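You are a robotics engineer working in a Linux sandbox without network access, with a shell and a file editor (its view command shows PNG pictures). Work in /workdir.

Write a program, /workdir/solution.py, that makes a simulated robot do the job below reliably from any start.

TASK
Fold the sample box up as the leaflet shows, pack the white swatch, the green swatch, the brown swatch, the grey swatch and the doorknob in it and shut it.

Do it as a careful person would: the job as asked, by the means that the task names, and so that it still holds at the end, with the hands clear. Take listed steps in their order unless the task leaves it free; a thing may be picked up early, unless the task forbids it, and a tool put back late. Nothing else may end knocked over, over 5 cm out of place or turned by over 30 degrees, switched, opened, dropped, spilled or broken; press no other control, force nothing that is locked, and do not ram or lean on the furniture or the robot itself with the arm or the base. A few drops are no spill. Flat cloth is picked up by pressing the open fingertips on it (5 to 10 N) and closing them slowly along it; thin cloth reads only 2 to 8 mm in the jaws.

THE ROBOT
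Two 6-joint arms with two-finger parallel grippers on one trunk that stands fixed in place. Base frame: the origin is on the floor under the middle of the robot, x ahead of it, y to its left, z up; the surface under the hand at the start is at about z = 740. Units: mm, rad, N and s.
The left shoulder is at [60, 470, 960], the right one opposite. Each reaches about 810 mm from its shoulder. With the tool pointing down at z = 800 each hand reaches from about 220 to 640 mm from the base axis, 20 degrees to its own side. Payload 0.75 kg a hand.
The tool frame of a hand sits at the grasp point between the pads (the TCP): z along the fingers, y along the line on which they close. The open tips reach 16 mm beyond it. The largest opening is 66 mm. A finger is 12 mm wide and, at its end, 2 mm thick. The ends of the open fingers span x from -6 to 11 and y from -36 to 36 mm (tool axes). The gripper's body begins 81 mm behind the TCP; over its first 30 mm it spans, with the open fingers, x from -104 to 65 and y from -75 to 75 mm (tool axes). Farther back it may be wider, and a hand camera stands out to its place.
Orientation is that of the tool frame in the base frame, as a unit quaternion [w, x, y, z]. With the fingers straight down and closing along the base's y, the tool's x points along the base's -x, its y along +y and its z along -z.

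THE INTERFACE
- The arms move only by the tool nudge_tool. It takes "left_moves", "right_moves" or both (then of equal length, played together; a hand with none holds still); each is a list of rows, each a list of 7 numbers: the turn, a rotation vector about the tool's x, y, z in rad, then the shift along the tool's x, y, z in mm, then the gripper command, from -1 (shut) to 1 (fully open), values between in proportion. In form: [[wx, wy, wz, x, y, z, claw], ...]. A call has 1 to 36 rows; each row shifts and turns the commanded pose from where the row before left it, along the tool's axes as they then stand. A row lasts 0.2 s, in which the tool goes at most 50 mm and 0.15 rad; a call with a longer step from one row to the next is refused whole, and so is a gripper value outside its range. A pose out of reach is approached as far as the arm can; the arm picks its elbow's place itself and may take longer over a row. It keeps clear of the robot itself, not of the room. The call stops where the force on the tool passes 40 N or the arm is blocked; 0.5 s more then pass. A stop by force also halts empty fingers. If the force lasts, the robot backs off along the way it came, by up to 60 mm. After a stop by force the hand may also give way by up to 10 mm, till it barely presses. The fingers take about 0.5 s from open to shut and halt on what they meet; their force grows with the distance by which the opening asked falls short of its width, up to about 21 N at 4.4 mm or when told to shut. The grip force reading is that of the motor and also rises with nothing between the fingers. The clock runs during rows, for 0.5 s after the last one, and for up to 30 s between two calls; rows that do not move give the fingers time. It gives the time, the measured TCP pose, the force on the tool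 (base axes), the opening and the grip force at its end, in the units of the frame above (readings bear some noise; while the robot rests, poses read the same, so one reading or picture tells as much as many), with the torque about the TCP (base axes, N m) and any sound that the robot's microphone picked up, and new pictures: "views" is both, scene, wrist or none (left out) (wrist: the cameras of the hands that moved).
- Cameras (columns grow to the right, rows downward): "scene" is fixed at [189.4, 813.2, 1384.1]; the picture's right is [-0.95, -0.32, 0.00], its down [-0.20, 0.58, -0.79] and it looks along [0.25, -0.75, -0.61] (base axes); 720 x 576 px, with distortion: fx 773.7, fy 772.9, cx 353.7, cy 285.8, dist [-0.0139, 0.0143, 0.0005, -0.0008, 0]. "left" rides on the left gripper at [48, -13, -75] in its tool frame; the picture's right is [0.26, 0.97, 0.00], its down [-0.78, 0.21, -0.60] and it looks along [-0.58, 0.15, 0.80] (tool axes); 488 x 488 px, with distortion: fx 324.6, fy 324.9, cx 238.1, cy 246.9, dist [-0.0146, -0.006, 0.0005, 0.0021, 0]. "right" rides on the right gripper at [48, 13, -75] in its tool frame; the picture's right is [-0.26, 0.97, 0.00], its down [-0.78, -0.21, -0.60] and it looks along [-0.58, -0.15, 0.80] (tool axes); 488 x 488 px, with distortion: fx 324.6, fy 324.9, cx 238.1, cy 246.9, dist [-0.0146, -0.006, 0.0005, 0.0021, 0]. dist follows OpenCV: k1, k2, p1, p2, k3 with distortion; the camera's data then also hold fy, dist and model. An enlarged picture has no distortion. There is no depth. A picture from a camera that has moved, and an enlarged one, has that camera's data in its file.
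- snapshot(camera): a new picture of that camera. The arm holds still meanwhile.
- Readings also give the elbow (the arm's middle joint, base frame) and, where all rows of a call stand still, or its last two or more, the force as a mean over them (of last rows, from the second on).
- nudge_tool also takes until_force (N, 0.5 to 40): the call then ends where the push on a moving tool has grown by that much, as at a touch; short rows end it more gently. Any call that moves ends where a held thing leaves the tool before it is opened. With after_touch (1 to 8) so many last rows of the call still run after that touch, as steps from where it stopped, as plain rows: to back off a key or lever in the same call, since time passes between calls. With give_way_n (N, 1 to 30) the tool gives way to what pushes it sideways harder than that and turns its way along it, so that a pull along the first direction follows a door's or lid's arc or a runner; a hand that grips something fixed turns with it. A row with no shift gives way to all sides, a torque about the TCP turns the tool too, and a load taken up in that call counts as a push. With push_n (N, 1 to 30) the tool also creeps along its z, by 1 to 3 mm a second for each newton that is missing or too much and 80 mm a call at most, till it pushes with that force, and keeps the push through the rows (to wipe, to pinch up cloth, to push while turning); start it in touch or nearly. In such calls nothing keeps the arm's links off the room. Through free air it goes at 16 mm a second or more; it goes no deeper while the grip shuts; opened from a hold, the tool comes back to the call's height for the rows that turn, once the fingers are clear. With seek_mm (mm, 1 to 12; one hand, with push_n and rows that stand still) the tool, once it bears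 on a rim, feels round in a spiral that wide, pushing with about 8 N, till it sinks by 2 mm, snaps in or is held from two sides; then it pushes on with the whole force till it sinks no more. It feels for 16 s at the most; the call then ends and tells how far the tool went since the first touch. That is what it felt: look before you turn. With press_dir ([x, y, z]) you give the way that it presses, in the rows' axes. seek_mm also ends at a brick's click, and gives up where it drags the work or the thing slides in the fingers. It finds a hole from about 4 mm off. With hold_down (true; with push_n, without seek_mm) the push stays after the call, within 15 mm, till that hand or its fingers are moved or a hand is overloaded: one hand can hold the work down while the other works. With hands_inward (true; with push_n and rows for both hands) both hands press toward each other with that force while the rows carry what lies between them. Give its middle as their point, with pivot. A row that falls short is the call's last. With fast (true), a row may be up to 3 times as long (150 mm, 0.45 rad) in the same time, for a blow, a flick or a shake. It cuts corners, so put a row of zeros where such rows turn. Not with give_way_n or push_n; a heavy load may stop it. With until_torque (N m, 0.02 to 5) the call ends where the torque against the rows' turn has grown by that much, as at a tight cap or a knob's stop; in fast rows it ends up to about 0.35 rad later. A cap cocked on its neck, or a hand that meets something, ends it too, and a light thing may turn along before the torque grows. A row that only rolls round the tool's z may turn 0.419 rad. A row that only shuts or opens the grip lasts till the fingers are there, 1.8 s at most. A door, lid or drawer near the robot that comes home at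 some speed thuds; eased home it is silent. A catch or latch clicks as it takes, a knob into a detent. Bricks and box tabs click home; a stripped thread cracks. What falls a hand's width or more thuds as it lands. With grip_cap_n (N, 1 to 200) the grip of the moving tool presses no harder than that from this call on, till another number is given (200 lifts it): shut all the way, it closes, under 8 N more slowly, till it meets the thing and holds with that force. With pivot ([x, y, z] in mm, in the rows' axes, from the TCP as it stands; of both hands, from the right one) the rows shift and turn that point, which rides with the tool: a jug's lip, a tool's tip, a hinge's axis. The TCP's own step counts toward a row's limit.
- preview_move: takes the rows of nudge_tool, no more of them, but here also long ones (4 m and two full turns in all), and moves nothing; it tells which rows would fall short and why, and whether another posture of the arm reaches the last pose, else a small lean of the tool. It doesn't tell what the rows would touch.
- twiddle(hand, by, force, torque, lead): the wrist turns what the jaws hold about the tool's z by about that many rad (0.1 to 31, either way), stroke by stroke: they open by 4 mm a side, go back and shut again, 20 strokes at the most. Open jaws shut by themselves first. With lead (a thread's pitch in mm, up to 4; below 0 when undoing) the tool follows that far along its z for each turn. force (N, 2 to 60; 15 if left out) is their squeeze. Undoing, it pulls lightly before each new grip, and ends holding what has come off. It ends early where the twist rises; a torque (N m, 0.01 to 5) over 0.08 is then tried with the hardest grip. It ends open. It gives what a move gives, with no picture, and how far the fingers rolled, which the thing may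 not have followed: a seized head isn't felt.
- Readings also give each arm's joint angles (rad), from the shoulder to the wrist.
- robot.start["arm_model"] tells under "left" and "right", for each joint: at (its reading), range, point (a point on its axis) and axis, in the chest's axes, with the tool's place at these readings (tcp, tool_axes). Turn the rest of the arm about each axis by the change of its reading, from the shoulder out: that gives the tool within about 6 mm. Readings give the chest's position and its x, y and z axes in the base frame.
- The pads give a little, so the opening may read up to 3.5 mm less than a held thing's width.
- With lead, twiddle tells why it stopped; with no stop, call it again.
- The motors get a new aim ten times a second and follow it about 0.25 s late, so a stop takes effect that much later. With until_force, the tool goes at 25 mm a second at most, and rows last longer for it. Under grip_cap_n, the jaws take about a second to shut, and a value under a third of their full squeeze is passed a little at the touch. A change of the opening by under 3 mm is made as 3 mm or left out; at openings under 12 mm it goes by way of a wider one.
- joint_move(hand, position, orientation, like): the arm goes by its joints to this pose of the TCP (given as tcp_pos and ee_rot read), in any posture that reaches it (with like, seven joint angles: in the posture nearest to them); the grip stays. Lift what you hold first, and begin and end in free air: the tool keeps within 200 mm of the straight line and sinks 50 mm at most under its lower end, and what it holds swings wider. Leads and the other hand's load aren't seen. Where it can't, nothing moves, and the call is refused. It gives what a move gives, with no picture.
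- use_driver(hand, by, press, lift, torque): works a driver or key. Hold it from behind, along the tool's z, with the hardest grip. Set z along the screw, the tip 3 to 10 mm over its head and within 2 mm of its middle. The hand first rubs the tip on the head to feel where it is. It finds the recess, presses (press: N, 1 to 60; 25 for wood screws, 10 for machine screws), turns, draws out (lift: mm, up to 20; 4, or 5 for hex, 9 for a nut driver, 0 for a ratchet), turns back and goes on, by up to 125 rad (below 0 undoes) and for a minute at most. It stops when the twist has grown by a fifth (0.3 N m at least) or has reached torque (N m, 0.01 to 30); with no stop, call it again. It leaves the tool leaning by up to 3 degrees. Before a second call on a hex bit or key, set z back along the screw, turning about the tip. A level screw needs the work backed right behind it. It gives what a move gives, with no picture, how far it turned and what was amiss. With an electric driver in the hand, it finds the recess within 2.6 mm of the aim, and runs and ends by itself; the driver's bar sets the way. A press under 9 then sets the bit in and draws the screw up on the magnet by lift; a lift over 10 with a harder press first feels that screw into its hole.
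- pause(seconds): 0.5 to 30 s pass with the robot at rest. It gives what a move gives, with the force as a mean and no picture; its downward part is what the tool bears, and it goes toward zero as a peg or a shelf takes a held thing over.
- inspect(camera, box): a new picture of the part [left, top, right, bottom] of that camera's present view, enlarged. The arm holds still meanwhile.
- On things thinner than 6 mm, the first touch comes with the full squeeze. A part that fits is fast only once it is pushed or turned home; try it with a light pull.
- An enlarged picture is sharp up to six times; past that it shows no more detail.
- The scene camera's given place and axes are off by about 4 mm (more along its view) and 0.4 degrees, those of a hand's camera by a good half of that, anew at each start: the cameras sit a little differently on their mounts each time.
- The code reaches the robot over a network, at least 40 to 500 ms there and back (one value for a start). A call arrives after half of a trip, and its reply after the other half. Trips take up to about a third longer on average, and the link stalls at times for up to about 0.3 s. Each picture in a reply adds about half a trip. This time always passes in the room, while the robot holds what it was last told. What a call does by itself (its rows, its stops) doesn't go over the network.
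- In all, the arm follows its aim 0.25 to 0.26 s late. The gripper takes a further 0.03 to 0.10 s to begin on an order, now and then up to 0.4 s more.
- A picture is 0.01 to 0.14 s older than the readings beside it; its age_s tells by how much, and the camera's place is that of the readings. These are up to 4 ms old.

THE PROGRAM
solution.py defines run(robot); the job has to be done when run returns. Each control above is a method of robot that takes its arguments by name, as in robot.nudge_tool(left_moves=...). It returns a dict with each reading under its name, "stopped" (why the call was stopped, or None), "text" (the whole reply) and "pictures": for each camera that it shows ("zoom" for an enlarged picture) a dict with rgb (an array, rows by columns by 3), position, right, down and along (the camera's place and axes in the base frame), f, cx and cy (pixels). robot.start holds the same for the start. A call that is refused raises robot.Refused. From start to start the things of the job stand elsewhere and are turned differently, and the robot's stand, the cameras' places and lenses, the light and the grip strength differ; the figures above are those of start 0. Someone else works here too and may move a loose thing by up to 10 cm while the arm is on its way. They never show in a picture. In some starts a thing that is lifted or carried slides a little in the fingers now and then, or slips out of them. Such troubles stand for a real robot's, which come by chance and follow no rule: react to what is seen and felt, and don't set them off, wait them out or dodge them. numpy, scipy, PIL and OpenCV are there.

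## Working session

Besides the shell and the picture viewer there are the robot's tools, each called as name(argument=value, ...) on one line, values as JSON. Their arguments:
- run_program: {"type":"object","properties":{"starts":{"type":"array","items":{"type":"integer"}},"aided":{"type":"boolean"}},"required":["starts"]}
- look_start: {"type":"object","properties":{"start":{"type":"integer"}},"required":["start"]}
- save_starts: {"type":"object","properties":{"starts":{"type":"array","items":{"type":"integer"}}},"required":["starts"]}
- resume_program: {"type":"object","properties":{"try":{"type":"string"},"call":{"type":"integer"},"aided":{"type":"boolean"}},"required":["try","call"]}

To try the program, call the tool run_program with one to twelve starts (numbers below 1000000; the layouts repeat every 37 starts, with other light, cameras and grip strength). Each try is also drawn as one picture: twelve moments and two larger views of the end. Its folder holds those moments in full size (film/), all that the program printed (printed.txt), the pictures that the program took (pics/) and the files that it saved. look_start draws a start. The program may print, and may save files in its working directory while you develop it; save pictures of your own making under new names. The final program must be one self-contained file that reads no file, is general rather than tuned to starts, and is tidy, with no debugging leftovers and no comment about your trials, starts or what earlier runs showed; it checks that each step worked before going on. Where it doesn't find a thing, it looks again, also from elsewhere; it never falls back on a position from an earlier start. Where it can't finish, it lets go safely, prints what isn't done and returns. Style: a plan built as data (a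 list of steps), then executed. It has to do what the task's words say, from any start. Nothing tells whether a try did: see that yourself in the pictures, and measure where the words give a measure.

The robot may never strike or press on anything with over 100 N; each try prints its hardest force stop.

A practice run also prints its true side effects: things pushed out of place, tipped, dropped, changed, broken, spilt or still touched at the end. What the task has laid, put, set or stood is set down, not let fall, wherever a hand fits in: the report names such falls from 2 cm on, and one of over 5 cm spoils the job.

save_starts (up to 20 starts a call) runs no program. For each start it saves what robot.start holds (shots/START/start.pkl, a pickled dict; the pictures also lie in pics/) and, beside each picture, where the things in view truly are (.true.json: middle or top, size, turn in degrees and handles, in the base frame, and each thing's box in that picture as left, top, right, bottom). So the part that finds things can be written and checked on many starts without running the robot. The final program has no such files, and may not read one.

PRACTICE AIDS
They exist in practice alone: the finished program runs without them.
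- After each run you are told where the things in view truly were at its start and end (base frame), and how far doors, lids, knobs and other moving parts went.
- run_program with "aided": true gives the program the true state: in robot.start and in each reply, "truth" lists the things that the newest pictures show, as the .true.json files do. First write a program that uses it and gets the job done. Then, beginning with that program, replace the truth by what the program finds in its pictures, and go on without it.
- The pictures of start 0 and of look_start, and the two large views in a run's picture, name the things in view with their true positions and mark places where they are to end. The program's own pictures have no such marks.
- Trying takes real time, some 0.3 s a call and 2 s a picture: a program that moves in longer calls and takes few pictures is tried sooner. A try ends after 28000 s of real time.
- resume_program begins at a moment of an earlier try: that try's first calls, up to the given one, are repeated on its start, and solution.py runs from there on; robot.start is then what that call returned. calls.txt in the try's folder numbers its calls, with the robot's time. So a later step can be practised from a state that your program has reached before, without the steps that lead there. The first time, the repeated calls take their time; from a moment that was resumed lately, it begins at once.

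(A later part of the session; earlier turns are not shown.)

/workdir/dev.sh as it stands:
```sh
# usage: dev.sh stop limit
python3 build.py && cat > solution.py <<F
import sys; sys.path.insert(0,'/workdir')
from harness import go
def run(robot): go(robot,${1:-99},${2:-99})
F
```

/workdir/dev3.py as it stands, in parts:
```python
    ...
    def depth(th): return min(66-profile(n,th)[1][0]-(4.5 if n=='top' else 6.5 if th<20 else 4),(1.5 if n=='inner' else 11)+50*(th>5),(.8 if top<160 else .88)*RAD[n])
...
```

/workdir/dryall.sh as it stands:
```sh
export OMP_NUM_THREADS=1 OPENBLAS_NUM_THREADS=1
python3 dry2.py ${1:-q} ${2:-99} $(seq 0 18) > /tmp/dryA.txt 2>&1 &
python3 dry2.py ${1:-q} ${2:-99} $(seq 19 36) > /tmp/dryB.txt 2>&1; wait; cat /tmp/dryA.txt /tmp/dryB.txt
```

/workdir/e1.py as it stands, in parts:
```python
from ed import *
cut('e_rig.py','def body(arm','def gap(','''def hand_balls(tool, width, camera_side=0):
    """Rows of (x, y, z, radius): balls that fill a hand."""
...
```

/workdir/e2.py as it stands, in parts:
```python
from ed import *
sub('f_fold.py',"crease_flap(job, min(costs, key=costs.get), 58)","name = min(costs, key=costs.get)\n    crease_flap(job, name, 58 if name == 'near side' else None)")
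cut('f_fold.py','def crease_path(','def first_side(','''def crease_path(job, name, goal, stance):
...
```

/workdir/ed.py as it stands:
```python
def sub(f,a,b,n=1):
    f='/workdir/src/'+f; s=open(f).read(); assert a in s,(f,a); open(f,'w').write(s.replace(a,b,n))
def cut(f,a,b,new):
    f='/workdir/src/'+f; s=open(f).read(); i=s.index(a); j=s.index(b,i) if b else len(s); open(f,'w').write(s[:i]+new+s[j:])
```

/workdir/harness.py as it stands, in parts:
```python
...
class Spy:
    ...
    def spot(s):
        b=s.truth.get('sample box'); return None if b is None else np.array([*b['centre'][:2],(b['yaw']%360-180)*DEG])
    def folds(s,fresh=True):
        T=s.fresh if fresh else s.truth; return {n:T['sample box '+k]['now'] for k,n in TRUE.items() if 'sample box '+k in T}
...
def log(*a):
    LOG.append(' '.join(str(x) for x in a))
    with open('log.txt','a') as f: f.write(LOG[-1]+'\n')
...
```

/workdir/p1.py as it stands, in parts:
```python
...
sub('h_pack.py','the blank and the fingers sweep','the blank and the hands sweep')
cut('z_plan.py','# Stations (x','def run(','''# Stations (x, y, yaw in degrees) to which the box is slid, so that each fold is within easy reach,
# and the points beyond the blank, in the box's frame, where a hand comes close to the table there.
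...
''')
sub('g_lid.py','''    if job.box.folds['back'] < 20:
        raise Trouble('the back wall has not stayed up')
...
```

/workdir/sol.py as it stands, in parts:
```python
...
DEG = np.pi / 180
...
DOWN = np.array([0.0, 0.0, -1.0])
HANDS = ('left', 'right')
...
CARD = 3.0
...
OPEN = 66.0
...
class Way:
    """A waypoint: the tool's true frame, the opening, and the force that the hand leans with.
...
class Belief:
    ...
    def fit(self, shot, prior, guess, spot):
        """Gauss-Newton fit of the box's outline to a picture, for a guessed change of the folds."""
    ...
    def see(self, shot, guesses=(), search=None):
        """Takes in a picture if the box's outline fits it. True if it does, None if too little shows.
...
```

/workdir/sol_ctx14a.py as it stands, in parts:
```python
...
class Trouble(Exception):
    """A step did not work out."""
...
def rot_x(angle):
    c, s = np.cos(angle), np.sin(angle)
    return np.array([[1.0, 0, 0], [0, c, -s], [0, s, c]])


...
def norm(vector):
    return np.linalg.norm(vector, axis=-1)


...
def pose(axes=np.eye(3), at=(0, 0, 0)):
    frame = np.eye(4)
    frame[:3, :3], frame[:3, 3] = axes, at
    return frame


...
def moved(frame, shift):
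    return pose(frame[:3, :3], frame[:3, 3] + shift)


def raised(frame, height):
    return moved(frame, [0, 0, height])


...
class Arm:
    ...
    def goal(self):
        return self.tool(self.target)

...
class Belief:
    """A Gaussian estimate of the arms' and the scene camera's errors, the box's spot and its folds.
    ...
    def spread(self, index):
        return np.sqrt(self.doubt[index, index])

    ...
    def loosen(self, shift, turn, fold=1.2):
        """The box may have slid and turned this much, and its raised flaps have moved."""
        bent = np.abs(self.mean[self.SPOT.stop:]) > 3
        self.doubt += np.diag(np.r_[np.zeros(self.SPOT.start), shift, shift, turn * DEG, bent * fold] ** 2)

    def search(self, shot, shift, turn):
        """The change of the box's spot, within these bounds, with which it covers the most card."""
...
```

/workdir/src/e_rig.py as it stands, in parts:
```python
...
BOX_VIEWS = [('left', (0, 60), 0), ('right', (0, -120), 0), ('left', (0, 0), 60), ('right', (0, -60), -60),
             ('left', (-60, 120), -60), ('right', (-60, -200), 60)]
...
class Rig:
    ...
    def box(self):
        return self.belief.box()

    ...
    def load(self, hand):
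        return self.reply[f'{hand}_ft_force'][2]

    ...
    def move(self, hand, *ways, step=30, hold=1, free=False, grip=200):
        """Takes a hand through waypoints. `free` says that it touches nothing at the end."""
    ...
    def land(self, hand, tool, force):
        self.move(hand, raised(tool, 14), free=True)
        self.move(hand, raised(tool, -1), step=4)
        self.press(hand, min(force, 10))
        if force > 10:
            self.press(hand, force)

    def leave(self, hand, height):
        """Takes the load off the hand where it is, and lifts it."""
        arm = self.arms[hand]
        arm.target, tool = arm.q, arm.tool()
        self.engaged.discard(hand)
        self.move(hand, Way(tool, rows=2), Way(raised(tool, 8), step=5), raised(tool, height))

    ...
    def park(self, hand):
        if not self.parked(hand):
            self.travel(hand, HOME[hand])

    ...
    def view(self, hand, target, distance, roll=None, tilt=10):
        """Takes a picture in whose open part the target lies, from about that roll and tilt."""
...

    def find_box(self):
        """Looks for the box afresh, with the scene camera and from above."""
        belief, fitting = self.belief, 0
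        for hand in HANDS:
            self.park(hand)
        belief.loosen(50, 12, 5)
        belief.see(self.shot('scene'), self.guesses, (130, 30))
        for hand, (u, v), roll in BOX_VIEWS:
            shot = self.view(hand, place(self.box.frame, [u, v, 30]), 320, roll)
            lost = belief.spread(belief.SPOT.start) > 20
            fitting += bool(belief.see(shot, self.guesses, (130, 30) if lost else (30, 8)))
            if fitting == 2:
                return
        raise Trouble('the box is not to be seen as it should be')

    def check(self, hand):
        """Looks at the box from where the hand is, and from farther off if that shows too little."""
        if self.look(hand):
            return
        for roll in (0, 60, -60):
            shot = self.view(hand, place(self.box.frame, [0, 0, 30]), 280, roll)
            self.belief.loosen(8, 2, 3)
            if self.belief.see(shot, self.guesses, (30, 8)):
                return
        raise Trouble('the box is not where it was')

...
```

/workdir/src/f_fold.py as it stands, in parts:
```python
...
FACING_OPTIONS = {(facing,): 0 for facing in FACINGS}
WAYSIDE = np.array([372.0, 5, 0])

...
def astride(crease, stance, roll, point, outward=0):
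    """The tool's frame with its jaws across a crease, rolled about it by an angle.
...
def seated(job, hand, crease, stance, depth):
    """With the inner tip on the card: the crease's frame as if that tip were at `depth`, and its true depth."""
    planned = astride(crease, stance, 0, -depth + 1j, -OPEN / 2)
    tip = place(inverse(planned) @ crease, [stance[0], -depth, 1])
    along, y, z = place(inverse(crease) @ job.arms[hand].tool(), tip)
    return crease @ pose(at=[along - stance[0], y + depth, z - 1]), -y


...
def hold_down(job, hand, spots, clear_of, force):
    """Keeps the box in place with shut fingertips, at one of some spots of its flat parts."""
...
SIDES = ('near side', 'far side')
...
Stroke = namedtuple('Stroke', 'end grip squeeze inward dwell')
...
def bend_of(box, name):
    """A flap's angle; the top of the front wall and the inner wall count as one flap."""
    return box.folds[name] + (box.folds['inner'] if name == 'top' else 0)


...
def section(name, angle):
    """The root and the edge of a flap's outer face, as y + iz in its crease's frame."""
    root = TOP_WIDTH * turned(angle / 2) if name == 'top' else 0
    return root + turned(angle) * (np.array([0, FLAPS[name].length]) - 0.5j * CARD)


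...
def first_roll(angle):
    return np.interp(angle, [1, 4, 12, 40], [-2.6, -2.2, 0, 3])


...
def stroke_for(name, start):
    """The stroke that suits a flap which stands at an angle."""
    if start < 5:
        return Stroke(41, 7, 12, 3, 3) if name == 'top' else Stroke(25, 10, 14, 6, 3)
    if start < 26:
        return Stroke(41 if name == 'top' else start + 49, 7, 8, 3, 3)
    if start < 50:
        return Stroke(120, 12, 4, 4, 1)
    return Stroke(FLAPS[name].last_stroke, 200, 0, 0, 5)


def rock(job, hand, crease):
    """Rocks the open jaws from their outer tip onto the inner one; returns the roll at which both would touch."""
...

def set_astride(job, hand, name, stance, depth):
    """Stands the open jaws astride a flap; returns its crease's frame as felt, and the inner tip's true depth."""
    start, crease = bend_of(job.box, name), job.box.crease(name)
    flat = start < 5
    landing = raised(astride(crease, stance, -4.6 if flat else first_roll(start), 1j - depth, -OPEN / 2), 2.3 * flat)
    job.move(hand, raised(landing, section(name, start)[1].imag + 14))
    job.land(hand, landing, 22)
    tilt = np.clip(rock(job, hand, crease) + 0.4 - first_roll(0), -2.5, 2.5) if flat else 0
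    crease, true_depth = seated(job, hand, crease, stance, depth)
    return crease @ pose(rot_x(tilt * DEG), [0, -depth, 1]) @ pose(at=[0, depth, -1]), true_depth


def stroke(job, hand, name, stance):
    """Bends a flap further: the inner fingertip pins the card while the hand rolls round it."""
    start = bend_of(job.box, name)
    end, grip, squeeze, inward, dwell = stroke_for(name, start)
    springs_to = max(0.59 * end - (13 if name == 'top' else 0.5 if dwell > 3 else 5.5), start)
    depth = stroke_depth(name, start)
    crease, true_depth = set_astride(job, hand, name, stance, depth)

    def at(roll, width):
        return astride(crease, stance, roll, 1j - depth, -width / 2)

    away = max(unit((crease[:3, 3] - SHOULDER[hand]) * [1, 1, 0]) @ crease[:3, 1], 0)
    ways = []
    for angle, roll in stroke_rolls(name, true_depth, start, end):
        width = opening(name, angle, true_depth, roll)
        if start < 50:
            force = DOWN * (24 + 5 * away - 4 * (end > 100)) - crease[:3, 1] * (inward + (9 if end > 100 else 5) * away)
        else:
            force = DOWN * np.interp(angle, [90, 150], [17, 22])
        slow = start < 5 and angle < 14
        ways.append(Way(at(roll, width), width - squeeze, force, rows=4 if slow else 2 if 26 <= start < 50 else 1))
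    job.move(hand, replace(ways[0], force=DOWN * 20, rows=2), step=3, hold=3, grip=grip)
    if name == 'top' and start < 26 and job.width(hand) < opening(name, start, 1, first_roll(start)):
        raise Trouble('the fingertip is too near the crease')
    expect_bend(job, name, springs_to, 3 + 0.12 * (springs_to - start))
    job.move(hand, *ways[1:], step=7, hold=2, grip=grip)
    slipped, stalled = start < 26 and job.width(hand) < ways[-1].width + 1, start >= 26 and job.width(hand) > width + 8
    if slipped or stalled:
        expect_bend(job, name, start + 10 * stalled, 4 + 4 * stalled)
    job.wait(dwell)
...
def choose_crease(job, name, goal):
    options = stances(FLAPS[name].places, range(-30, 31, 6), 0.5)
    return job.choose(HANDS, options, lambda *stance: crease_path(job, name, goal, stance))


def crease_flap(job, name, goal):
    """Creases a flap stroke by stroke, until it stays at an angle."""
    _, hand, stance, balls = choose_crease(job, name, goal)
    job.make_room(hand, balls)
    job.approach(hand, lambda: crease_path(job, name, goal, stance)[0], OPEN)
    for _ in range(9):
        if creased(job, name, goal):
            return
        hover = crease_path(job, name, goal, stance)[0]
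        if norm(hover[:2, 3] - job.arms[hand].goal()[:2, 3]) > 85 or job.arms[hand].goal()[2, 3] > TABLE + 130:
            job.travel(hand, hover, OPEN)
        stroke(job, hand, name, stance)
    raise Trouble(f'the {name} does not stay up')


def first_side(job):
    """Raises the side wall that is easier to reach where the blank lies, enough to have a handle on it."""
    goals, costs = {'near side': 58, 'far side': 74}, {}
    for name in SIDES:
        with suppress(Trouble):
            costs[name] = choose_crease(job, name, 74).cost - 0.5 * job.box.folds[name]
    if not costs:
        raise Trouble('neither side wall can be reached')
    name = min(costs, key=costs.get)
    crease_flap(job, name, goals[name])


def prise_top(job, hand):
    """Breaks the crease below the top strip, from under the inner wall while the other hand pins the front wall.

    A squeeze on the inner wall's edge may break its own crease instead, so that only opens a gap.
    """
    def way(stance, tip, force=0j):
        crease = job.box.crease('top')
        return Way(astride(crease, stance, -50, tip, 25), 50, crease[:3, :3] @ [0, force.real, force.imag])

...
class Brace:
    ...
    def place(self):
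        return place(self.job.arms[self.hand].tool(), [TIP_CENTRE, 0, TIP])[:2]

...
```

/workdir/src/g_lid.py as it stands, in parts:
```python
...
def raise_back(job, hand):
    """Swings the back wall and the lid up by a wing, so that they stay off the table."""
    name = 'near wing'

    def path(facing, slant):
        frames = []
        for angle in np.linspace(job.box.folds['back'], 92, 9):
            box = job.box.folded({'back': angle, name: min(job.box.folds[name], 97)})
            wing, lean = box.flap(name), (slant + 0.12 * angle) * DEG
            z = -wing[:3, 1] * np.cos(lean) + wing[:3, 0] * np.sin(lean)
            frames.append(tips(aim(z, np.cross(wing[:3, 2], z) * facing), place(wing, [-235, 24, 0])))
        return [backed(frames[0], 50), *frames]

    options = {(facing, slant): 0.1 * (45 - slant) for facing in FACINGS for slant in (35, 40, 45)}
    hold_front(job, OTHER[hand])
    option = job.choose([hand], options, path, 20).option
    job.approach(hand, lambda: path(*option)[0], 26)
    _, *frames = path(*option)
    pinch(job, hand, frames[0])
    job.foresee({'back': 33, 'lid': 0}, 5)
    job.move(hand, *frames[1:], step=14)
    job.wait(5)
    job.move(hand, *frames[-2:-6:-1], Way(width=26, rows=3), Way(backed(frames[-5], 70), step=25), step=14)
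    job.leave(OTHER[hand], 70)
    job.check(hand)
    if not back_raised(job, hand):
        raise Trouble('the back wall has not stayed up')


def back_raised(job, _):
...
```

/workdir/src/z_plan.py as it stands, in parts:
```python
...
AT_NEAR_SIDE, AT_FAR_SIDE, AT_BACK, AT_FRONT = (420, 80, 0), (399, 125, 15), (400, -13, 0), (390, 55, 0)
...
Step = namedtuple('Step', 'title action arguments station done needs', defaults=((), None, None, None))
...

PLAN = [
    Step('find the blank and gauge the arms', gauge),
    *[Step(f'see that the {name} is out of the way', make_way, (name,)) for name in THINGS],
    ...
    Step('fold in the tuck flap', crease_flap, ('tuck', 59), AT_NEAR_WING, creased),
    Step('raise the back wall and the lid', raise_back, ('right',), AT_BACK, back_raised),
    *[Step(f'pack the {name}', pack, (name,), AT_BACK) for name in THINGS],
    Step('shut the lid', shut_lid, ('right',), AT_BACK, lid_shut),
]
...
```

```bash
cd /workdir; cat > e3.py <<'E'
from ed import *
sub('f_fold.py','''        return Stroke(41, 7, 12, 3, 3) if name == 'top' else Stroke(25, 10, 14, 6, 3)
''','''        return Stroke(41 if name == 'top' else 25, 7, 11, 3, 3)
''')
cut('f_fold.py','def set_astride(','def stroke(job','''def set_astride(job, hand, name, stance, depth, dip):
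    """Stands the open jaws astride a flap; returns its crease's frame as felt, and the inner tip's true depth.

    On a flat flap the frame is tilted so that the outer tip grazes the table, `dip` degrees lower if asked.
    """
    start, crease = bend_of(job.box, name), job.box.crease(name)
    flat = start < 5
    landing = raised(astride(crease, stance, -4.6 if flat else first_roll(start), 1j - depth, -OPEN / 2), 2.3 * flat)
    job.move(hand, raised(landing, section(name, start)[1].imag + 14))
    job.land(hand, landing, 22)
    level = rock(job, hand, crease) if flat else None
    crease, true_depth = seated(job, hand, crease, stance, depth)
    if not flat:
        return crease, true_depth
    level += CARD * (1 / OPEN - 1 / (section(name, 0)[1].real + true_depth)) / DEG
    tilt = np.clip(level + 0.1 - first_roll(0), -2.5, 2.5) - dip
    return crease @ pose(rot_x(tilt * DEG), [0, -depth, 1]) @ pose(at=[0, depth, -1]), true_depth


''')
sub('f_fold.py','def stroke(job, hand, name, stance):','def stroke(job, hand, name, stance, dip):')
sub('f_fold.py','set_astride(job, hand, name, stance, depth)\n\n    def at','set_astride(job, hand, name, stance, depth, dip)\n\n    def at')
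sub('f_fold.py','''        slow = start < 5 and angle < 14
        ways.append(Way(at(roll, width), width - squeeze, force, rows=4 if slow else 2 if 26 <= start < 50 else 1))
''','''        slow = start < 5 and angle < 14 or 26 <= start < 50
        ways.append(Way(at(roll, width), width - squeeze, force, rows=2 if slow else 1))
''')
sub('f_fold.py','    for _ in range(9):\n        if creased','    for count in range(9):\n        if creased')
sub('f_fold.py','        stroke(job, hand, name, stance)\n','        stroke(job, hand, name, stance, 0.45 * (count % 3))\n')
cut('f_fold.py','def first_side(','def prise_top','''def drag(job, towards):
    """Draws the flat blank some way towards a point, with fingertips pressed on it."""
    hand, shift = 'left' if job.box.spot[1] > 0 else 'right', towards - job.box.spot[:2]
    shift *= min(1, 60 / (norm(shift) + 1))
    hold_down(job, hand, [(u, v) for u in (0, -40) for v in (-60, -20, 20)], (), 22)
    job.belief.loosen(8, 4)
    job.move(hand, Way(moved(job.arms[hand].goal(), [*shift, 0]), force=DOWN * 22), step=6)
    job.belief.mean[Belief.SPOT][:2] += shift
    job.leave(hand, 80)
    job.find_box()


def first_side(job):
    """Raises the side wall that is easier to reach where the blank lies, enough to have a handle on it."""
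    def cost(name):
        with suppress(Trouble):
            return choose_crease(job, name, 74).cost - 0.5 * job.box.folds[name]
        return np.inf

    if min(map(cost, SIDES)) > 18:
        drag(job, BEST_REACHED)
    name = min(SIDES, key=cost)
    crease_flap(job, name, 58 if name == 'near side' else 74)


''')
sub('f_fold.py','WAYSIDE = np.array([372.0, 5, 0])','WAYSIDE, BEST_REACHED = np.array([372.0, 5, 0]), np.array([420.0, 80])')
sub('g_lid.py','''        raise Trouble('the back wall has not stayed up')
''','''        raise Trouble('the back wall has not stayed up')
    job.guesses = []
''')
cut('e_rig.py','    def find_box(','    def check(','''    def find_box(self):
        """Looks for the box afresh, with the scene camera and from above: round where it was, then farther off."""
        belief, fitting = self.belief, 0
        for hand in HANDS:
            self.park(hand)
        overview = self.shot('scene')
        belief.loosen(50, 12, 5)
        belief.see(overview, self.guesses, (130, 30))
        for count, (hand, (u, v), roll) in enumerate(BOX_VIEWS):
            if count == len(BOX_VIEWS) // 2 and not fitting:
                belief.mean[belief.SPOT] += belief.search(overview, 320, 45)
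            shot = self.view(hand, place(self.box.frame, [u, v, 30]), 320, roll)
            lost = belief.spread(belief.SPOT.start) > 20
            fitting += bool(belief.see(shot, self.guesses, (130, 30) if lost else (30, 8)))
            if fitting == 2:
                return
        raise Trouble('the box is not to be seen as it should be')

''')
sub('z_plan.py','''PLAN = [
''','''RAISE_BACK = Step('raise the back wall and the lid', raise_back, ('right',), AT_BACK, back_raised)
PLAN = [
''')
sub('z_plan.py','''    Step('raise the back wall and the lid', raise_back, ('right',), AT_BACK, back_raised),
''','''    RAISE_BACK,
''')
sub('z_plan.py',"AT_BACK, lid_shut),","AT_BACK, lid_shut, RAISE_BACK),")
E
python3 e3.py && python3 build.py && cat > c12.py <<'E'
from dbg import *
import time
d=load('076_start124',148); b=d['belief']; t=time.time(); s=b.search(d['shot'],320,45); print(b.box().spot[:2]+s[:2],s[2]/DEG,time.time()-t,d['truth']['sample box']['centre'])
# wide search on all scene pictures of the last batch
import re
for r in sorted(glob.glob('runs/076*')):
    out=[]
    for l in open(r+'/log.txt'):
        m=re.search(r'see#(\d+) s',l)
        if m and len(out)<5:
            d=load(r[5:],int(m.group(1))); b=d['belief']
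            if not b.gauged: continue
            s=b.search(d['shot'],320,45); out.append('%.0f'%norm(b.box().spot[:2]+s[:2]-d['truth']['sample box']['centre'][:2]))
    print(r,out)
E
python3 c12.py; bash dryall.sh q | grep -v total
```

```text
[286.4 260.7] 0.0 0.9299683570861816 [288.0, 270.0, 741.0]
runs/076_start115 ['4', '6', '7', '7']
runs/076_start121 ['12', '10', '14']
runs/076_start124 ['11', '22', '13', '9', '9']
runs/076_start125 ['6', '6', '360', '361', '367']
runs/076_start126 ['9']
runs/076_start127 ['5']
runs/076_start128 ['7']
runs/076_start129 ['5', '372']
runs/076_start130 ['5', '6', '327']
runs/076_start131 ['3']
runs/076_start132 ['374', '358']
runs/076_start133 ['3']
6 pack the doorknob 27s cpu0.2 {'room': -26, 'thing': 7} r (20, -30, 0, 0) -> [400. -58. 330.]
```

```bash
cd /workdir; cat > e4.py <<'E'
from ed import *
cut('e_rig.py','    def find_box(','    def check(','''    def survey(self):
        """Views the box from above with both hands; tells whether two pictures fit."""
        belief, fitting = self.belief, 0
        for hand, (u, v), roll in BOX_VIEWS:
            with suppress(Trouble):
                shot = self.view(hand, place(self.box.frame, [u, v, 30]), 320, roll)
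                lost = belief.spread(belief.SPOT.start) > 20
                fitting += bool(belief.see(shot, self.guesses, (130, 30) if lost else (30, 8)))
            if fitting == 2:
                return True
        return False

    def find_box(self):
        """Looks for the box afresh: round where it was, then where the scene camera shows the most card."""
        belief = self.belief
        for hand in HANDS:
            self.park(hand)
        overview = self.shot('scene')
        belief.loosen(50, 12, 5)
        belief.see(overview, self.guesses, (130, 30))
        if self.survey():
            return
        last_seen = self.box.spot
        belief.mean[belief.SPOT] += belief.search(overview, 320, 45)
        if not self.survey():
            belief.mean[belief.SPOT] = last_seen
            raise Trouble('the box is not to be seen as it should be')

''')
E
python3 e4.py && bash dev.sh 99 10; python3 dry2.py v 9 4 115 2>&1 | cut -c1-200 | head
```

```text
4 see that the white swatch is 22s cpu0.3 {} l (0, 0, 0, 0) -> [315. 445.  90.]
4 see that the green swatch is 22s cpu0.3 {} l (0, 0, 0, 0) -> [435. 415.   0.]
4 see that the grey swatch is  27s cpu0.3 {} r (0, 0, 0, 0) -> [ 405. -460.    0.]
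4 raise the first side wall 94s cpu0.5 {} r(-72, -24, -1) c21; l(1, 10, 0, 0) c1; l(72, 6, -1) c13; r(60, 24, 1) c17; l(60, 0, -1) c9
4 raise the near side wall 49s cpu0.2 {'room': 14} l(0, 'near side', 40, -30, 1) c11; l(72, 0, -1) c4
4 raise the far side wall 110s cpu0.2 {} l(0, 'near side', 0, 0, 1) c0; l(-20, 0, -1) c0
4 total 324 s, cpu 2
Traceback (most recent call last):
  File "/workdir/dry2.py", line 60, in <module>
    for n in sys.argv[3:]: dry(int(n),v,int(sys.argv[2]))
```

run_program(starts=[115,124,134,135,136,137,138,139,140,141,142,143], aided=true)

```text
start 115: the program ran to its end; ended at 1439 s after 713 calls; force stops 0; side effects: none; picture: runs/078_start115/film.png
truly, at the start (base frame, mm): sample box middle [484.0, 71.0, 741.0], turned 157.0 degrees; white swatch middle [312.0, 304.0, 749.0], turned -2.0 degrees; sample box inside top [484.0, 70.0, 743.0], turned 157.0 degrees; green swatch middle [417.0, 392.0, 749.0], turned -6.0 degrees; brown swatch middle [536.0, 405.0, 749.0], turned -44.0 degrees; grey swatch middle [391.0, -368.0, 749.0], turned 113.0 degrees; doorknob middle [586.0, -402.0, 751.0], turned -33.0 degrees; sample box right lid wing middle [280.0, -94.0, 741.0], turned to 0.0 degrees (shut 90.0, open 0.0); sample box lid middle [393.0, -139.0, 741.0], turned to 0.0 degrees (shut 90.0, open 0.0); sample box right back ear middle [317.0, 16.0, 741.0], turned to 0.0 degrees (shut 90.0, open 0.0); sample box back wall middle [438.0, -37.0, 741.0], turned to -0.0 degrees (shut 90.0, open 0.0); sample box lid flap middle [351.0, -238.0, 741.0], turned to 0.0 degrees (shut 90.0, open 0.0); sample box right side middle [363.0, 124.0, 741.0], turned to 0.0 degrees (shut 90.0, open 0.0); sample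 box left lid wing middle [504.0, -191.0, 741.0], turned to 0.0 degrees (shut 90.0, open 0.0); sample box left back ear middle [559.0, -88.0, 741.0], turned to 0.0 degrees (shut 90.0, open 0.0); sample box right front ear middle [410.0, 231.0, 741.0], turned to -0.0 degrees (shut 90.0, open 0.0)
truly, at the end (base frame, mm): sample box middle [394.0, -15.0, 741.0], turned -180.0 degrees; sample box right back ear middle [316.0, -103.0, 767.0], turned to 90.4 degrees (shut 90.0, open 0.0); sample box back wall middle [394.0, -107.0, 767.0], turned to 87.6 degrees (shut 90.0, open 0.0); sample box right front ear middle [317.0, 74.0, 767.0], turned to 89.6 degrees (shut 90.0, open 0.0); sample box wall top middle [394.0, 74.0, 792.0], turned to 90.8 degrees (shut 90.0, open 0.0); sample box front wall middle [394.0, 77.0, 767.0], turned to 89.4 degrees (shut 90.0, open 0.0); sample box inner wall middle [394.0, 70.0, 767.0], turned to 88.4 degrees (shut 90.0, open 0.0); sample box lid flap middle [394.0, 66.0, 773.0], turned to 87.7 degrees (shut 90.0, open 0.0); sample box right lid wing middle [294.0, -18.0, 773.0], turned to 95.8 degrees (shut 90.0, open 0.0); sample box lid middle [394.0, -22.0, 793.0], turned to 91.9 degrees (shut 90.0, open 0.0); sample box right side middle [287.0, -15.0, 767.0], turned to 89.3 degrees (shut 90.0, open 0.0)
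truly, parts that move: sample box right lid wing turns from 90 (shut) to 0 (open) degrees: 0 at the start, 0 to 162.9 on the way, 95.8 at the end; sample box lid turns from 90 (shut) to 0 (open) degrees: 0 at the start, -0.7 to 91.9 on the way, 91.9 at the end; sample box right back ear turns from 90 (shut) to 0 (open) degrees: 0 at the start, 0 to 155.1 on the way, 90.4 at the end; sample box back wall turns from 90 (shut) to 0 (open) degrees: -0 at the start, -0.9 to 90.5 on the way, 87.6 at the end; sample box lid flap turns from 90 (shut) to 0 (open) degrees: 0 at the start, 0 to 123.2 on the way, 87.7 at the end; sample box right side turns from 90 (shut) to 0 (open) degrees: 0 at the start, 0 to 132.4 on the way, 89.3 at the end; sample box left lid wing turns from 90 (shut) to 0 (open) degrees: 0 at the start, 0 to 159.5 on the way, 93.3 at the end; sample box left back ear turns from 90 (shut) to 0 (open) degrees: 0 at the start, 0 to 155.5 on the way, 90.8 at the end
The box is folded, packed and shut.

start 124: the program ran to its end; ended at 1613 s after 740 calls; force stops 0; side effects: none; picture: runs/078_start124/film.png
truly, at the start (base frame, mm): sample box middle [411.0, 78.0, 741.0], turned 174.0 degrees; white swatch middle [613.0, 299.0, 749.0], turned -159.0 degrees; green swatch middle [434.0, 439.0, 749.0], turned 64.0 degrees; brown swatch middle [697.0, 458.0, 749.0], turned 86.0 degrees; grey swatch middle [537.0, -316.0, 749.0], turned 67.0 degrees; doorknob middle [365.0, -399.0, 751.0], turned 82.0 degrees; sample box inner wall middle [429.0, 251.0, 741.0], turned to -0.0 degrees (shut 90.0, open 0.0); sample box wall top middle [426.0, 223.0, 741.0], turned to -0.0 degrees (shut 90.0, open 0.0); sample box front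 wall middle [423.0, 195.0, 741.0], turned to -0.0 degrees (shut 90.0, open 0.0); sample box right front ear middle [292.0, 209.0, 741.0], turned to -0.0 degrees (shut 90.0, open 0.0); sample box right back ear middle [267.0, -24.0, 741.0], turned to 0.0 degrees (shut 90.0, open 0.0); sample box right lid wing middle [265.0, -140.0, 741.0], turned to 0.0 degrees (shut 90.0, open 0.0); sample box back wall middle [398.0, -39.0, 741.0], turned to -0.0 degrees (shut 90.0, open 0.0); sample box left front ear middle [554.0, 181.0, 741.0], turned to -0.0 degrees (shut 90.0, open 0.0); sample box lid middle [386.0, -150.0, 741.0], turned to 0.0 degrees (shut 90.0, open 0.0); sample box right side middle [279.0, 92.0, 741.0], turned to 0.0 degrees (shut 90.0, open 0.0)
truly, at the end (base frame, mm): sample box middle [403.0, -6.0, 741.0], turned -180.0 degrees; sample box inside top [403.0, -8.0, 743.0], turned -180.0 degrees; sample box right back ear middle [325.0, -95.0, 767.0], turned to 89.6 degrees (shut 90.0, open 0.0); sample box back wall middle [404.0, -98.0, 767.0], turned to 90.0 degrees (shut 90.0, open 0.0); sample box wall top middle [402.0, 82.0, 793.0], turned to 83.8 degrees (shut 90.0, open 0.0); sample box front wall middle [402.0, 86.0, 767.0], turned to 89.5 degrees (shut 90.0, open 0.0); sample box inner wall middle [402.0, 79.0, 768.0], turned to 95.3 degrees (shut 90.0, open 0.0); sample box lid flap middle [402.0, 75.0, 765.0], turned to 88.1 degrees (shut 90.0, open 0.0); sample box right lid wing middle [303.0, -9.0, 769.0], turned to 96.2 degrees (shut 90.0, open 0.0); sample box right side middle [296.0, -7.0, 767.0], turned to 89.4 degrees (shut 90.0, open 0.0); sample box lid middle [403.0, -11.0, 789.0], turned to 92.1 degrees (shut 90.0, open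 0.0)
truly, parts that move: sample box inner wall turns from 90 (shut) to 0 (open) degrees: -0 at the start, -1.3 to 109.4 on the way, 95.3 at the end; sample box wall top turns from 90 (shut) to 0 (open) degrees: -0 at the start, -0.1 to 111.5 on the way, 83.8 at the end; sample box front wall turns from 90 (shut) to 0 (open) degrees: -0 at the start, -1.9 to 90.6 on the way, 89.5 at the end; sample box right front ear turns from 90 (shut) to 0 (open) degrees: -0 at the start, -1.2 to 131.7 on the way, 89.6 at the end; sample box right back ear turns from 90 (shut) to 0 (open) degrees: 0 at the start, -1.2 to 155 on the way, 89.6 at the end; sample box right lid wing turns from 90 (shut) to 0 (open) degrees: 0 at the start, 0 to 165.5 on the way, 96.2 at the end; sample box back wall turns from 90 (shut) to 0 (open) degrees: -0 at the start, -0.7 to 90.5 on the way, 90 at the end; sample box left front ear turns from 90 (shut) to 0 (open) degrees: -0 at the start, -0 to 131.9 on the way, 89.6 at the end
Trying to pack the brown swatch: the left arm cannot follow its path.
The box is folded, packed and shut.

start 134: the program ran to its end; ended at 1587 s after 714 calls; force stops 0; side effects: none; picture: runs/078_start134/film.png
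truly, at the start (base frame, mm): sample box middle [464.0, 55.0, 741.0], turned 172.0 degrees; white swatch middle [315.0, 298.0, 749.0], turned -7.0 degrees; sample box inside top [463.0, 53.0, 743.0], turned 172.0 degrees; green swatch middle [364.0, 424.0, 749.0], turned 81.0 degrees; brown swatch middle [477.0, 389.0, 749.0], turned -43.0 degrees; grey swatch middle [468.0, -378.0, 749.0], turned -24.0 degrees; doorknob middle [497.0, -492.0, 751.0], turned -99.0 degrees; sample box inner wall middle [488.0, 228.0, 741.0], turned to -0.0 degrees (shut 90.0, open 0.0); sample box right front ear middle [349.0, 189.0, 741.0], turned to -0.0 degrees (shut 90.0, open 0.0); sample box wall top middle [484.0, 200.0, 741.0], turned to -0.0 degrees (shut 90.0, open 0.0); sample box front wall middle [480.0, 171.0, 741.0], turned to -0.0 degrees (shut 90.0, open 0.0); sample box right lid wing middle [311.0, -159.0, 741.0], turned to 0.0 degrees (shut 90.0, open 0.0); sample box right back ear middle [317.0, -43.0, 741.0], turned to 0.0 degrees (shut 90.0, open 0.0); sample box right side middle [333.0, 73.0, 741.0], turned to 0.0 degrees (shut 90.0, open 0.0); sample box left front ear middle [611.0, 153.0, 741.0], turned to -0.0 degrees (shut 90.0, open 0.0); sample box lid middle [432.0, -172.0, 741.0], turned to 0.0 degrees (shut 90.0, open 0.0)
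truly, at the end (base frame, mm): sample box right back ear middle [323.0, -99.0, 767.0], turned to 90.2 degrees (shut 90.0, open 0.0); sample box back wall middle [401.0, -103.0, 767.0], turned to 90.0 degrees (shut 90.0, open 0.0); sample box wall top middle [401.0, 77.0, 793.0], turned to 88.1 degrees (shut 90.0, open 0.0); sample box front wall middle [401.0, 81.0, 767.0], turned to 89.4 degrees (shut 90.0, open 0.0); sample box lid flap middle [401.0, 70.0, 773.0], turned to 90.5 degrees (shut 90.0, open 0.0); sample box right lid wing middle [302.0, -13.0, 773.0], turned to 96.3 degrees (shut 90.0, open 0.0); sample box lid middle [401.0, -16.0, 793.0], turned to 89.6 degrees (shut 90.0, open 0.0); sample box right side middle [294.0, -11.0, 767.0], turned to 89.2 degrees (shut 90.0, open 0.0)
truly, parts that move: sample box inner wall turns from 90 (shut) to 0 (open) degrees: -0 at the start, -0.2 to 109.4 on the way, 91.1 at the end; sample box right front ear turns from 90 (shut) to 0 (open) degrees: -0 at the start, -0.3 to 132.8 on the way, 89.6 at the end; sample box wall top turns from 90 (shut) to 0 (open) degrees: -0 at the start, -0.1 to 107.9 on the way, 88.1 at the end; sample box front wall turns from 90 (shut) to 0 (open) degrees: -0 at the start, -4.5 to 90.6 on the way, 89.4 at the end; sample box right lid wing turns from 90 (shut) to 0 (open) degrees: 0 at the start, 0 to 164.7 on the way, 96.3 at the end; sample box right back ear turns from 90 (shut) to 0 (open) degrees: 0 at the start, -0.3 to 154.9 on the way, 90.2 at the end; sample box right side turns from 90 (shut) to 0 (open) degrees: 0 at the start, 0 to 134.3 on the way, 89.2 at the end; sample box left front ear turns from 90 (shut) to 0 (open) degrees: -0 at the start, -0.9 to 131.6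 on the way, 89.6 at the end
The box is folded, packed and shut.

start 135: the program ran to its end; ended at 1628 s after 800 calls; force stops 0; side effects: none; picture: runs/078_start135/film.png
truly, at the start (base frame, mm): sample box middle [409.0, 106.0, 741.0], turned 180.0 degrees; white swatch middle [360.0, 367.0, 749.0], turned -92.0 degrees; sample box inside top [409.0, 105.0, 743.0], turned 180.0 degrees; green swatch middle [557.0, 500.0, 749.0], turned 159.0 degrees; brown swatch middle [570.0, 386.0, 749.0], turned 141.0 degrees; grey swatch middle [471.0, -330.0, 749.0], turned 153.0 degrees; doorknob middle [279.0, -311.0, 751.0], turned 40.0 degrees; sample box right back ear middle [276.0, -10.0, 741.0], turned to 0.0 degrees (shut 90.0, open 0.0); sample box inner wall middle [410.0, 281.0, 741.0], turned to -0.0 degrees (shut 90.0, open 0.0); sample box wall top middle [409.0, 253.0, 741.0], turned to -0.0 degrees (shut 90.0, open 0.0); sample box right side middle [277.0, 107.0, 741.0], turned to 0.0 degrees (shut 90.0, open 0.0); sample box front wall middle [409.0, 224.0, 741.0], turned to -0.0 degrees (shut 90.0, open 0.0); sample box right lid wing middle [286.0, -126.0, 741.0], turned to 0.0 degrees (shut 90.0, open 0.0); sample box back wall middle [408.0, -11.0, 741.0], turned to -0.0 degrees (shut 90.0, open 0.0); sample box right front ear middle [277.0, 225.0, 741.0], turned to -0.0 degrees (shut 90.0, open 0.0); sample box lid middle [408.0, -123.0, 741.0], turned to 0.0 degrees (shut 90.0, open 0.0)
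truly, at the end (base frame, mm): sample box middle [403.0, -10.0, 741.0], turned 179.0 degrees; sample box right back ear middle [324.0, -97.0, 767.0], turned to 89.5 degrees (shut 90.0, open 0.0); sample box back wall middle [402.0, -102.0, 767.0], turned to 89.2 degrees (shut 90.0, open 0.0); sample box wall top middle [405.0, 78.0, 793.0], turned to 81.7 degrees (shut 90.0, open 0.0); sample box front wall middle [405.0, 82.0, 767.0], turned to 89.5 degrees (shut 90.0, open 0.0); sample box inner wall middle [405.0, 74.0, 768.0], turned to 97.4 degrees (shut 90.0, open 0.0); sample box lid flap middle [405.0, 71.0, 773.0], turned to 89.8 degrees (shut 90.0, open 0.0); sample box right lid wing middle [303.0, -11.0, 774.0], turned to 95.9 degrees (shut 90.0, open 0.0); sample box lid middle [403.0, -16.0, 794.0], turned to 90.1 degrees (shut 90.0, open 0.0); sample box right side middle [296.0, -9.0, 767.0], turned to 89.1 degrees (shut 90.0, open 0.0)
truly, parts that move: sample box right back ear turns from 90 (shut) to 0 (open) degrees: 0 at the start, -2.1 to 154.3 on the way, 89.5 at the end; sample box inner wall turns from 90 (shut) to 0 (open) degrees: -0 at the start, -0.2 to 109.2 on the way, 97.4 at the end; sample box wall top turns from 90 (shut) to 0 (open) degrees: -0 at the start, -0.1 to 98 on the way, 81.7 at the end; sample box right side turns from 90 (shut) to 0 (open) degrees: 0 at the start, 0 to 134.8 on the way, 89.1 at the end; sample box front wall turns from 90 (shut) to 0 (open) degrees: -0 at the start, -2.4 to 90.8 on the way, 89.5 at the end; sample box right lid wing turns from 90 (shut) to 0 (open) degrees: 0 at the start, 0 to 163.5 on the way, 95.9 at the end; sample box back wall turns from 90 (shut) to 0 (open) degrees: -0 at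 the start, -0.9 to 90.5 on the way, 89.2 at the end; sample box right front ear turns from 90 (shut) to 0 (open) degrees: -0 at the start, -2.1 to 132.6 on the way, 89.6 at the end
Trying to raise the front wall and lock it over the ears: the tabs have not clicked home.
Trying to pack the doorknob: the doorknob is not in the hand.
The box is folded, packed and shut.

start 136: the program ran to its end; ended at 1702 s after 762 calls; force stops 1, the hardest at 40 N; side effects: none; picture: runs/078_start136/film.png
truly, at the start (base frame, mm): sample box middle [428.0, 89.0, 741.0], turned 177.0 degrees; white swatch middle [320.0, 386.0, 749.0], turned 50.0 degrees; sample box inside top [428.0, 88.0, 743.0], turned 177.0 degrees; green swatch middle [492.0, 448.0, 749.0], turned 68.0 degrees; brown swatch middle [629.0, 398.0, 749.0], turned -28.0 degrees; grey swatch middle [310.0, -431.0, 749.0], turned -141.0 degrees; doorknob middle [393.0, -329.0, 751.0], turned -7.0 degrees; sample box right back ear middle [289.0, -20.0, 741.0], turned to 0.0 degrees (shut 90.0, open 0.0); sample box back wall middle [421.0, -28.0, 741.0], turned to -0.0 degrees (shut 90.0, open 0.0); sample box right lid wing middle [293.0, -136.0, 741.0], turned to 0.0 degrees (shut 90.0, open 0.0); sample box lid middle [415.0, -140.0, 741.0], turned to 0.0 degrees (shut 90.0, open 0.0); sample box right side middle [296.0, 96.0, 741.0], turned to 0.0 degrees (shut 90.0, open 0.0); sample box right front ear middle [302.0, 214.0, 741.0], turned to -0.0 degrees (shut 90.0, open 0.0); sample box front wall middle [434.0, 206.0, 741.0], turned to -0.0 degrees (shut 90.0, open 0.0); sample box wall top middle [436.0, 235.0, 741.0], turned to -0.0 degrees (shut 90.0, open 0.0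); sample box inner wall middle [437.0, 263.0, 741.0], turned to -0.0 degrees (shut 90.0, open 0.0)
truly, at the end (base frame, mm): sample box middle [402.0, -12.0, 741.0], turned -180.0 degrees; sample box right back ear middle [325.0, -101.0, 767.0], turned to 89.9 degrees (shut 90.0, open 0.0); sample box back wall middle [403.0, -105.0, 767.0], turned to 87.6 degrees (shut 90.0, open 0.0); sample box right front ear middle [324.0, 76.0, 767.0], turned to 89.6 degrees (shut 90.0, open 0.0); sample box wall top middle [402.0, 76.0, 792.0], turned to 92.5 degrees (shut 90.0, open 0.0); sample box front wall middle [402.0, 80.0, 767.0], turned to 89.4 degrees (shut 90.0, open 0.0); sample box inner wall middle [402.0, 73.0, 767.0], turned to 86.7 degrees (shut 90.0, open 0.0); sample box lid flap middle [402.0, 68.0, 772.0], turned to 87.4 degrees (shut 90.0, open 0.0); sample box right lid wing middle [302.0, -16.0, 773.0], turned to 95.1 degrees (shut 90.0, open 0.0); sample box lid middle [402.0, -19.0, 793.0], turned to 92.2 degrees (shut 90.0, open 0.0); sample box right side middle [295.0, -13.0, 767.0], turned to 89.5 degrees (shut 90.0, open 0.0)
truly, parts that move: sample box right back ear turns from 90 (shut) to 0 (open) degrees: 0 at the start, 0 to 155.1 on the way, 89.9 at the end; sample box back wall turns from 90 (shut) to 0 (open) degrees: -0 at the start, -0.8 to 90.5 on the way, 87.6 at the end; sample box right lid wing turns from 90 (shut) to 0 (open) degrees: 0 at the start, 0 to 162.9 on the way, 95.1 at the end; sample box lid turns from 90 (shut) to 0 (open) degrees: 0 at the start, -0.6 to 92.2 on the way, 92.2 at the end; sample box right side turns from 90 (shut) to 0 (open) degrees: 0 at the start, 0 to 132 on the way, 89.5 at the end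; sample box right front ear turns from 90 (shut) to 0 (open) degrees: -0 at the start, -0 to 132.8 on the way, 89.6 at the end; sample box front wall turns from 90 (shut) to 0 (open) degrees: -0 at the start, -0.2 to 90.6 on the way, 89.4 at the end; sample box wall top turns from 90 (shut) to 0 (open) degrees: -0 at the start, -0.1 to 109.3 on the way, 92.5 at the end
Trying to fold in the near wing: the right hand met something hard.
Trying to pack the green swatch: the green swatch is not where it was.
The box is folded, packed and shut.

start 137: the program ran to its end; ended at 1793 s after 818 calls; force stops 0; side effects: none; picture: runs/078_start137/film.png
truly, at the start (base frame, mm): sample box middle [470.0, 2.0, 741.0], turned 177.0 degrees; white swatch middle [401.0, 412.0, 749.0], turned 4.0 degrees; sample box inside top [470.0, 1.0, 743.0], turned 177.0 degrees; green swatch middle [537.0, 314.0, 749.0], turned 179.0 degrees; brown swatch middle [669.0, 314.0, 749.0], turned -28.0 degrees; grey swatch middle [565.0, -524.0, 749.0], turned 175.0 degrees; doorknob middle [631.0, -397.0, 751.0], turned 133.0 degrees; sample box right back ear middle [332.0, -107.0, 741.0], turned to 0.0 degrees (shut 90.0, open 0.0); sample box right lid wing middle [335.0, -223.0, 741.0], turned to 0.0 degrees (shut 90.0, open 0.0); sample box right front ear middle [345.0, 127.0, 741.0], turned to -0.0 degrees (shut 90.0, open 0.0); sample box back wall middle [464.0, -115.0, 741.0], turned to -0.0 degrees (shut 90.0, open 0.0); sample box right side middle [338.0, 10.0, 741.0], turned to 0.0 degrees (shut 90.0, open 0.0); sample box inner wall middle [480.0, 177.0, 741.0], turned to -0.0 degrees (shut 90.0, open 0.0); sample box wall top middle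 [479.0, 148.0, 741.0], turned to -0.0 degrees (shut 90.0, open 0.0); sample box lid middle [457.0, -226.0, 741.0], turned to 0.0 degrees (shut 90.0, open 0.0); sample box front wall middle [477.0, 120.0, 741.0], turned to -0.0 degrees (shut 90.0, open 0.0)
truly, at the end (base frame, mm): sample box right back ear middle [327.0, -100.0, 767.0], turned to 89.8 degrees (shut 90.0, open 0.0); sample box back wall middle [405.0, -104.0, 767.0], turned to 90.3 degrees (shut 90.0, open 0.0); sample box wall top middle [407.0, 76.0, 793.0], turned to 89.6 degrees (shut 90.0, open 0.0); sample box front wall middle [407.0, 79.0, 767.0], turned to 89.4 degrees (shut 90.0, open 0.0); sample box inner wall middle [407.0, 72.0, 768.0], turned to 89.6 degrees (shut 90.0, open 0.0); sample box lid flap middle [407.0, 69.0, 770.0], turned to 90.0 degrees (shut 90.0, open 0.0); sample box right lid wing middle [306.0, -13.0, 772.0], turned to 95.9 degrees (shut 90.0, open 0.0); sample box lid middle [406.0, -17.0, 792.0], turned to 90.2 degrees (shut 90.0, open 0.0); sample box right side middle [299.0, -12.0, 767.0], turned to 89.2 degrees (shut 90.0, open 0.0)
truly, parts that move: sample box right back ear turns from 90 (shut) to 0 (open) degrees: 0 at the start, -1.2 to 154.9 on the way, 89.8 at the end; sample box right lid wing turns from 90 (shut) to 0 (open) degrees: 0 at the start, 0 to 164.6 on the way, 95.9 at the end; sample box right front ear turns from 90 (shut) to 0 (open) degrees: -0 at the start, -1.2 to 131.7 on the way, 89.6 at the end; sample box back wall turns from 90 (shut) to 0 (open) degrees: -0 at the start, -0.7 to 90.5 on the way, 90.3 at the end; sample box right side turns from 90 (shut) to 0 (open) degrees: 0 at the start, 0 to 128.6 on the way, 89.2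 at the end; sample box inner wall turns from 90 (shut) to 0 (open) degrees: -0 at the start, -0.2 to 108.6 on the way, 89.6 at the end; sample box wall top turns from 90 (shut) to 0 (open) degrees: -0 at the start, -0.1 to 108 on the way, 89.6 at the end; sample box lid turns from 90 (shut) to 0 (open) degrees: 0 at the start, -0.7 to 90.2 on the way, 90.2 at the end
Trying to fold in the far wing: the far wing does not stay up.
The box is folded, packed and shut.

start 138: the program ran to its end; ended at 1441 s after 711 calls; force stops 0; side effects: none; picture: runs/078_start138/film.png
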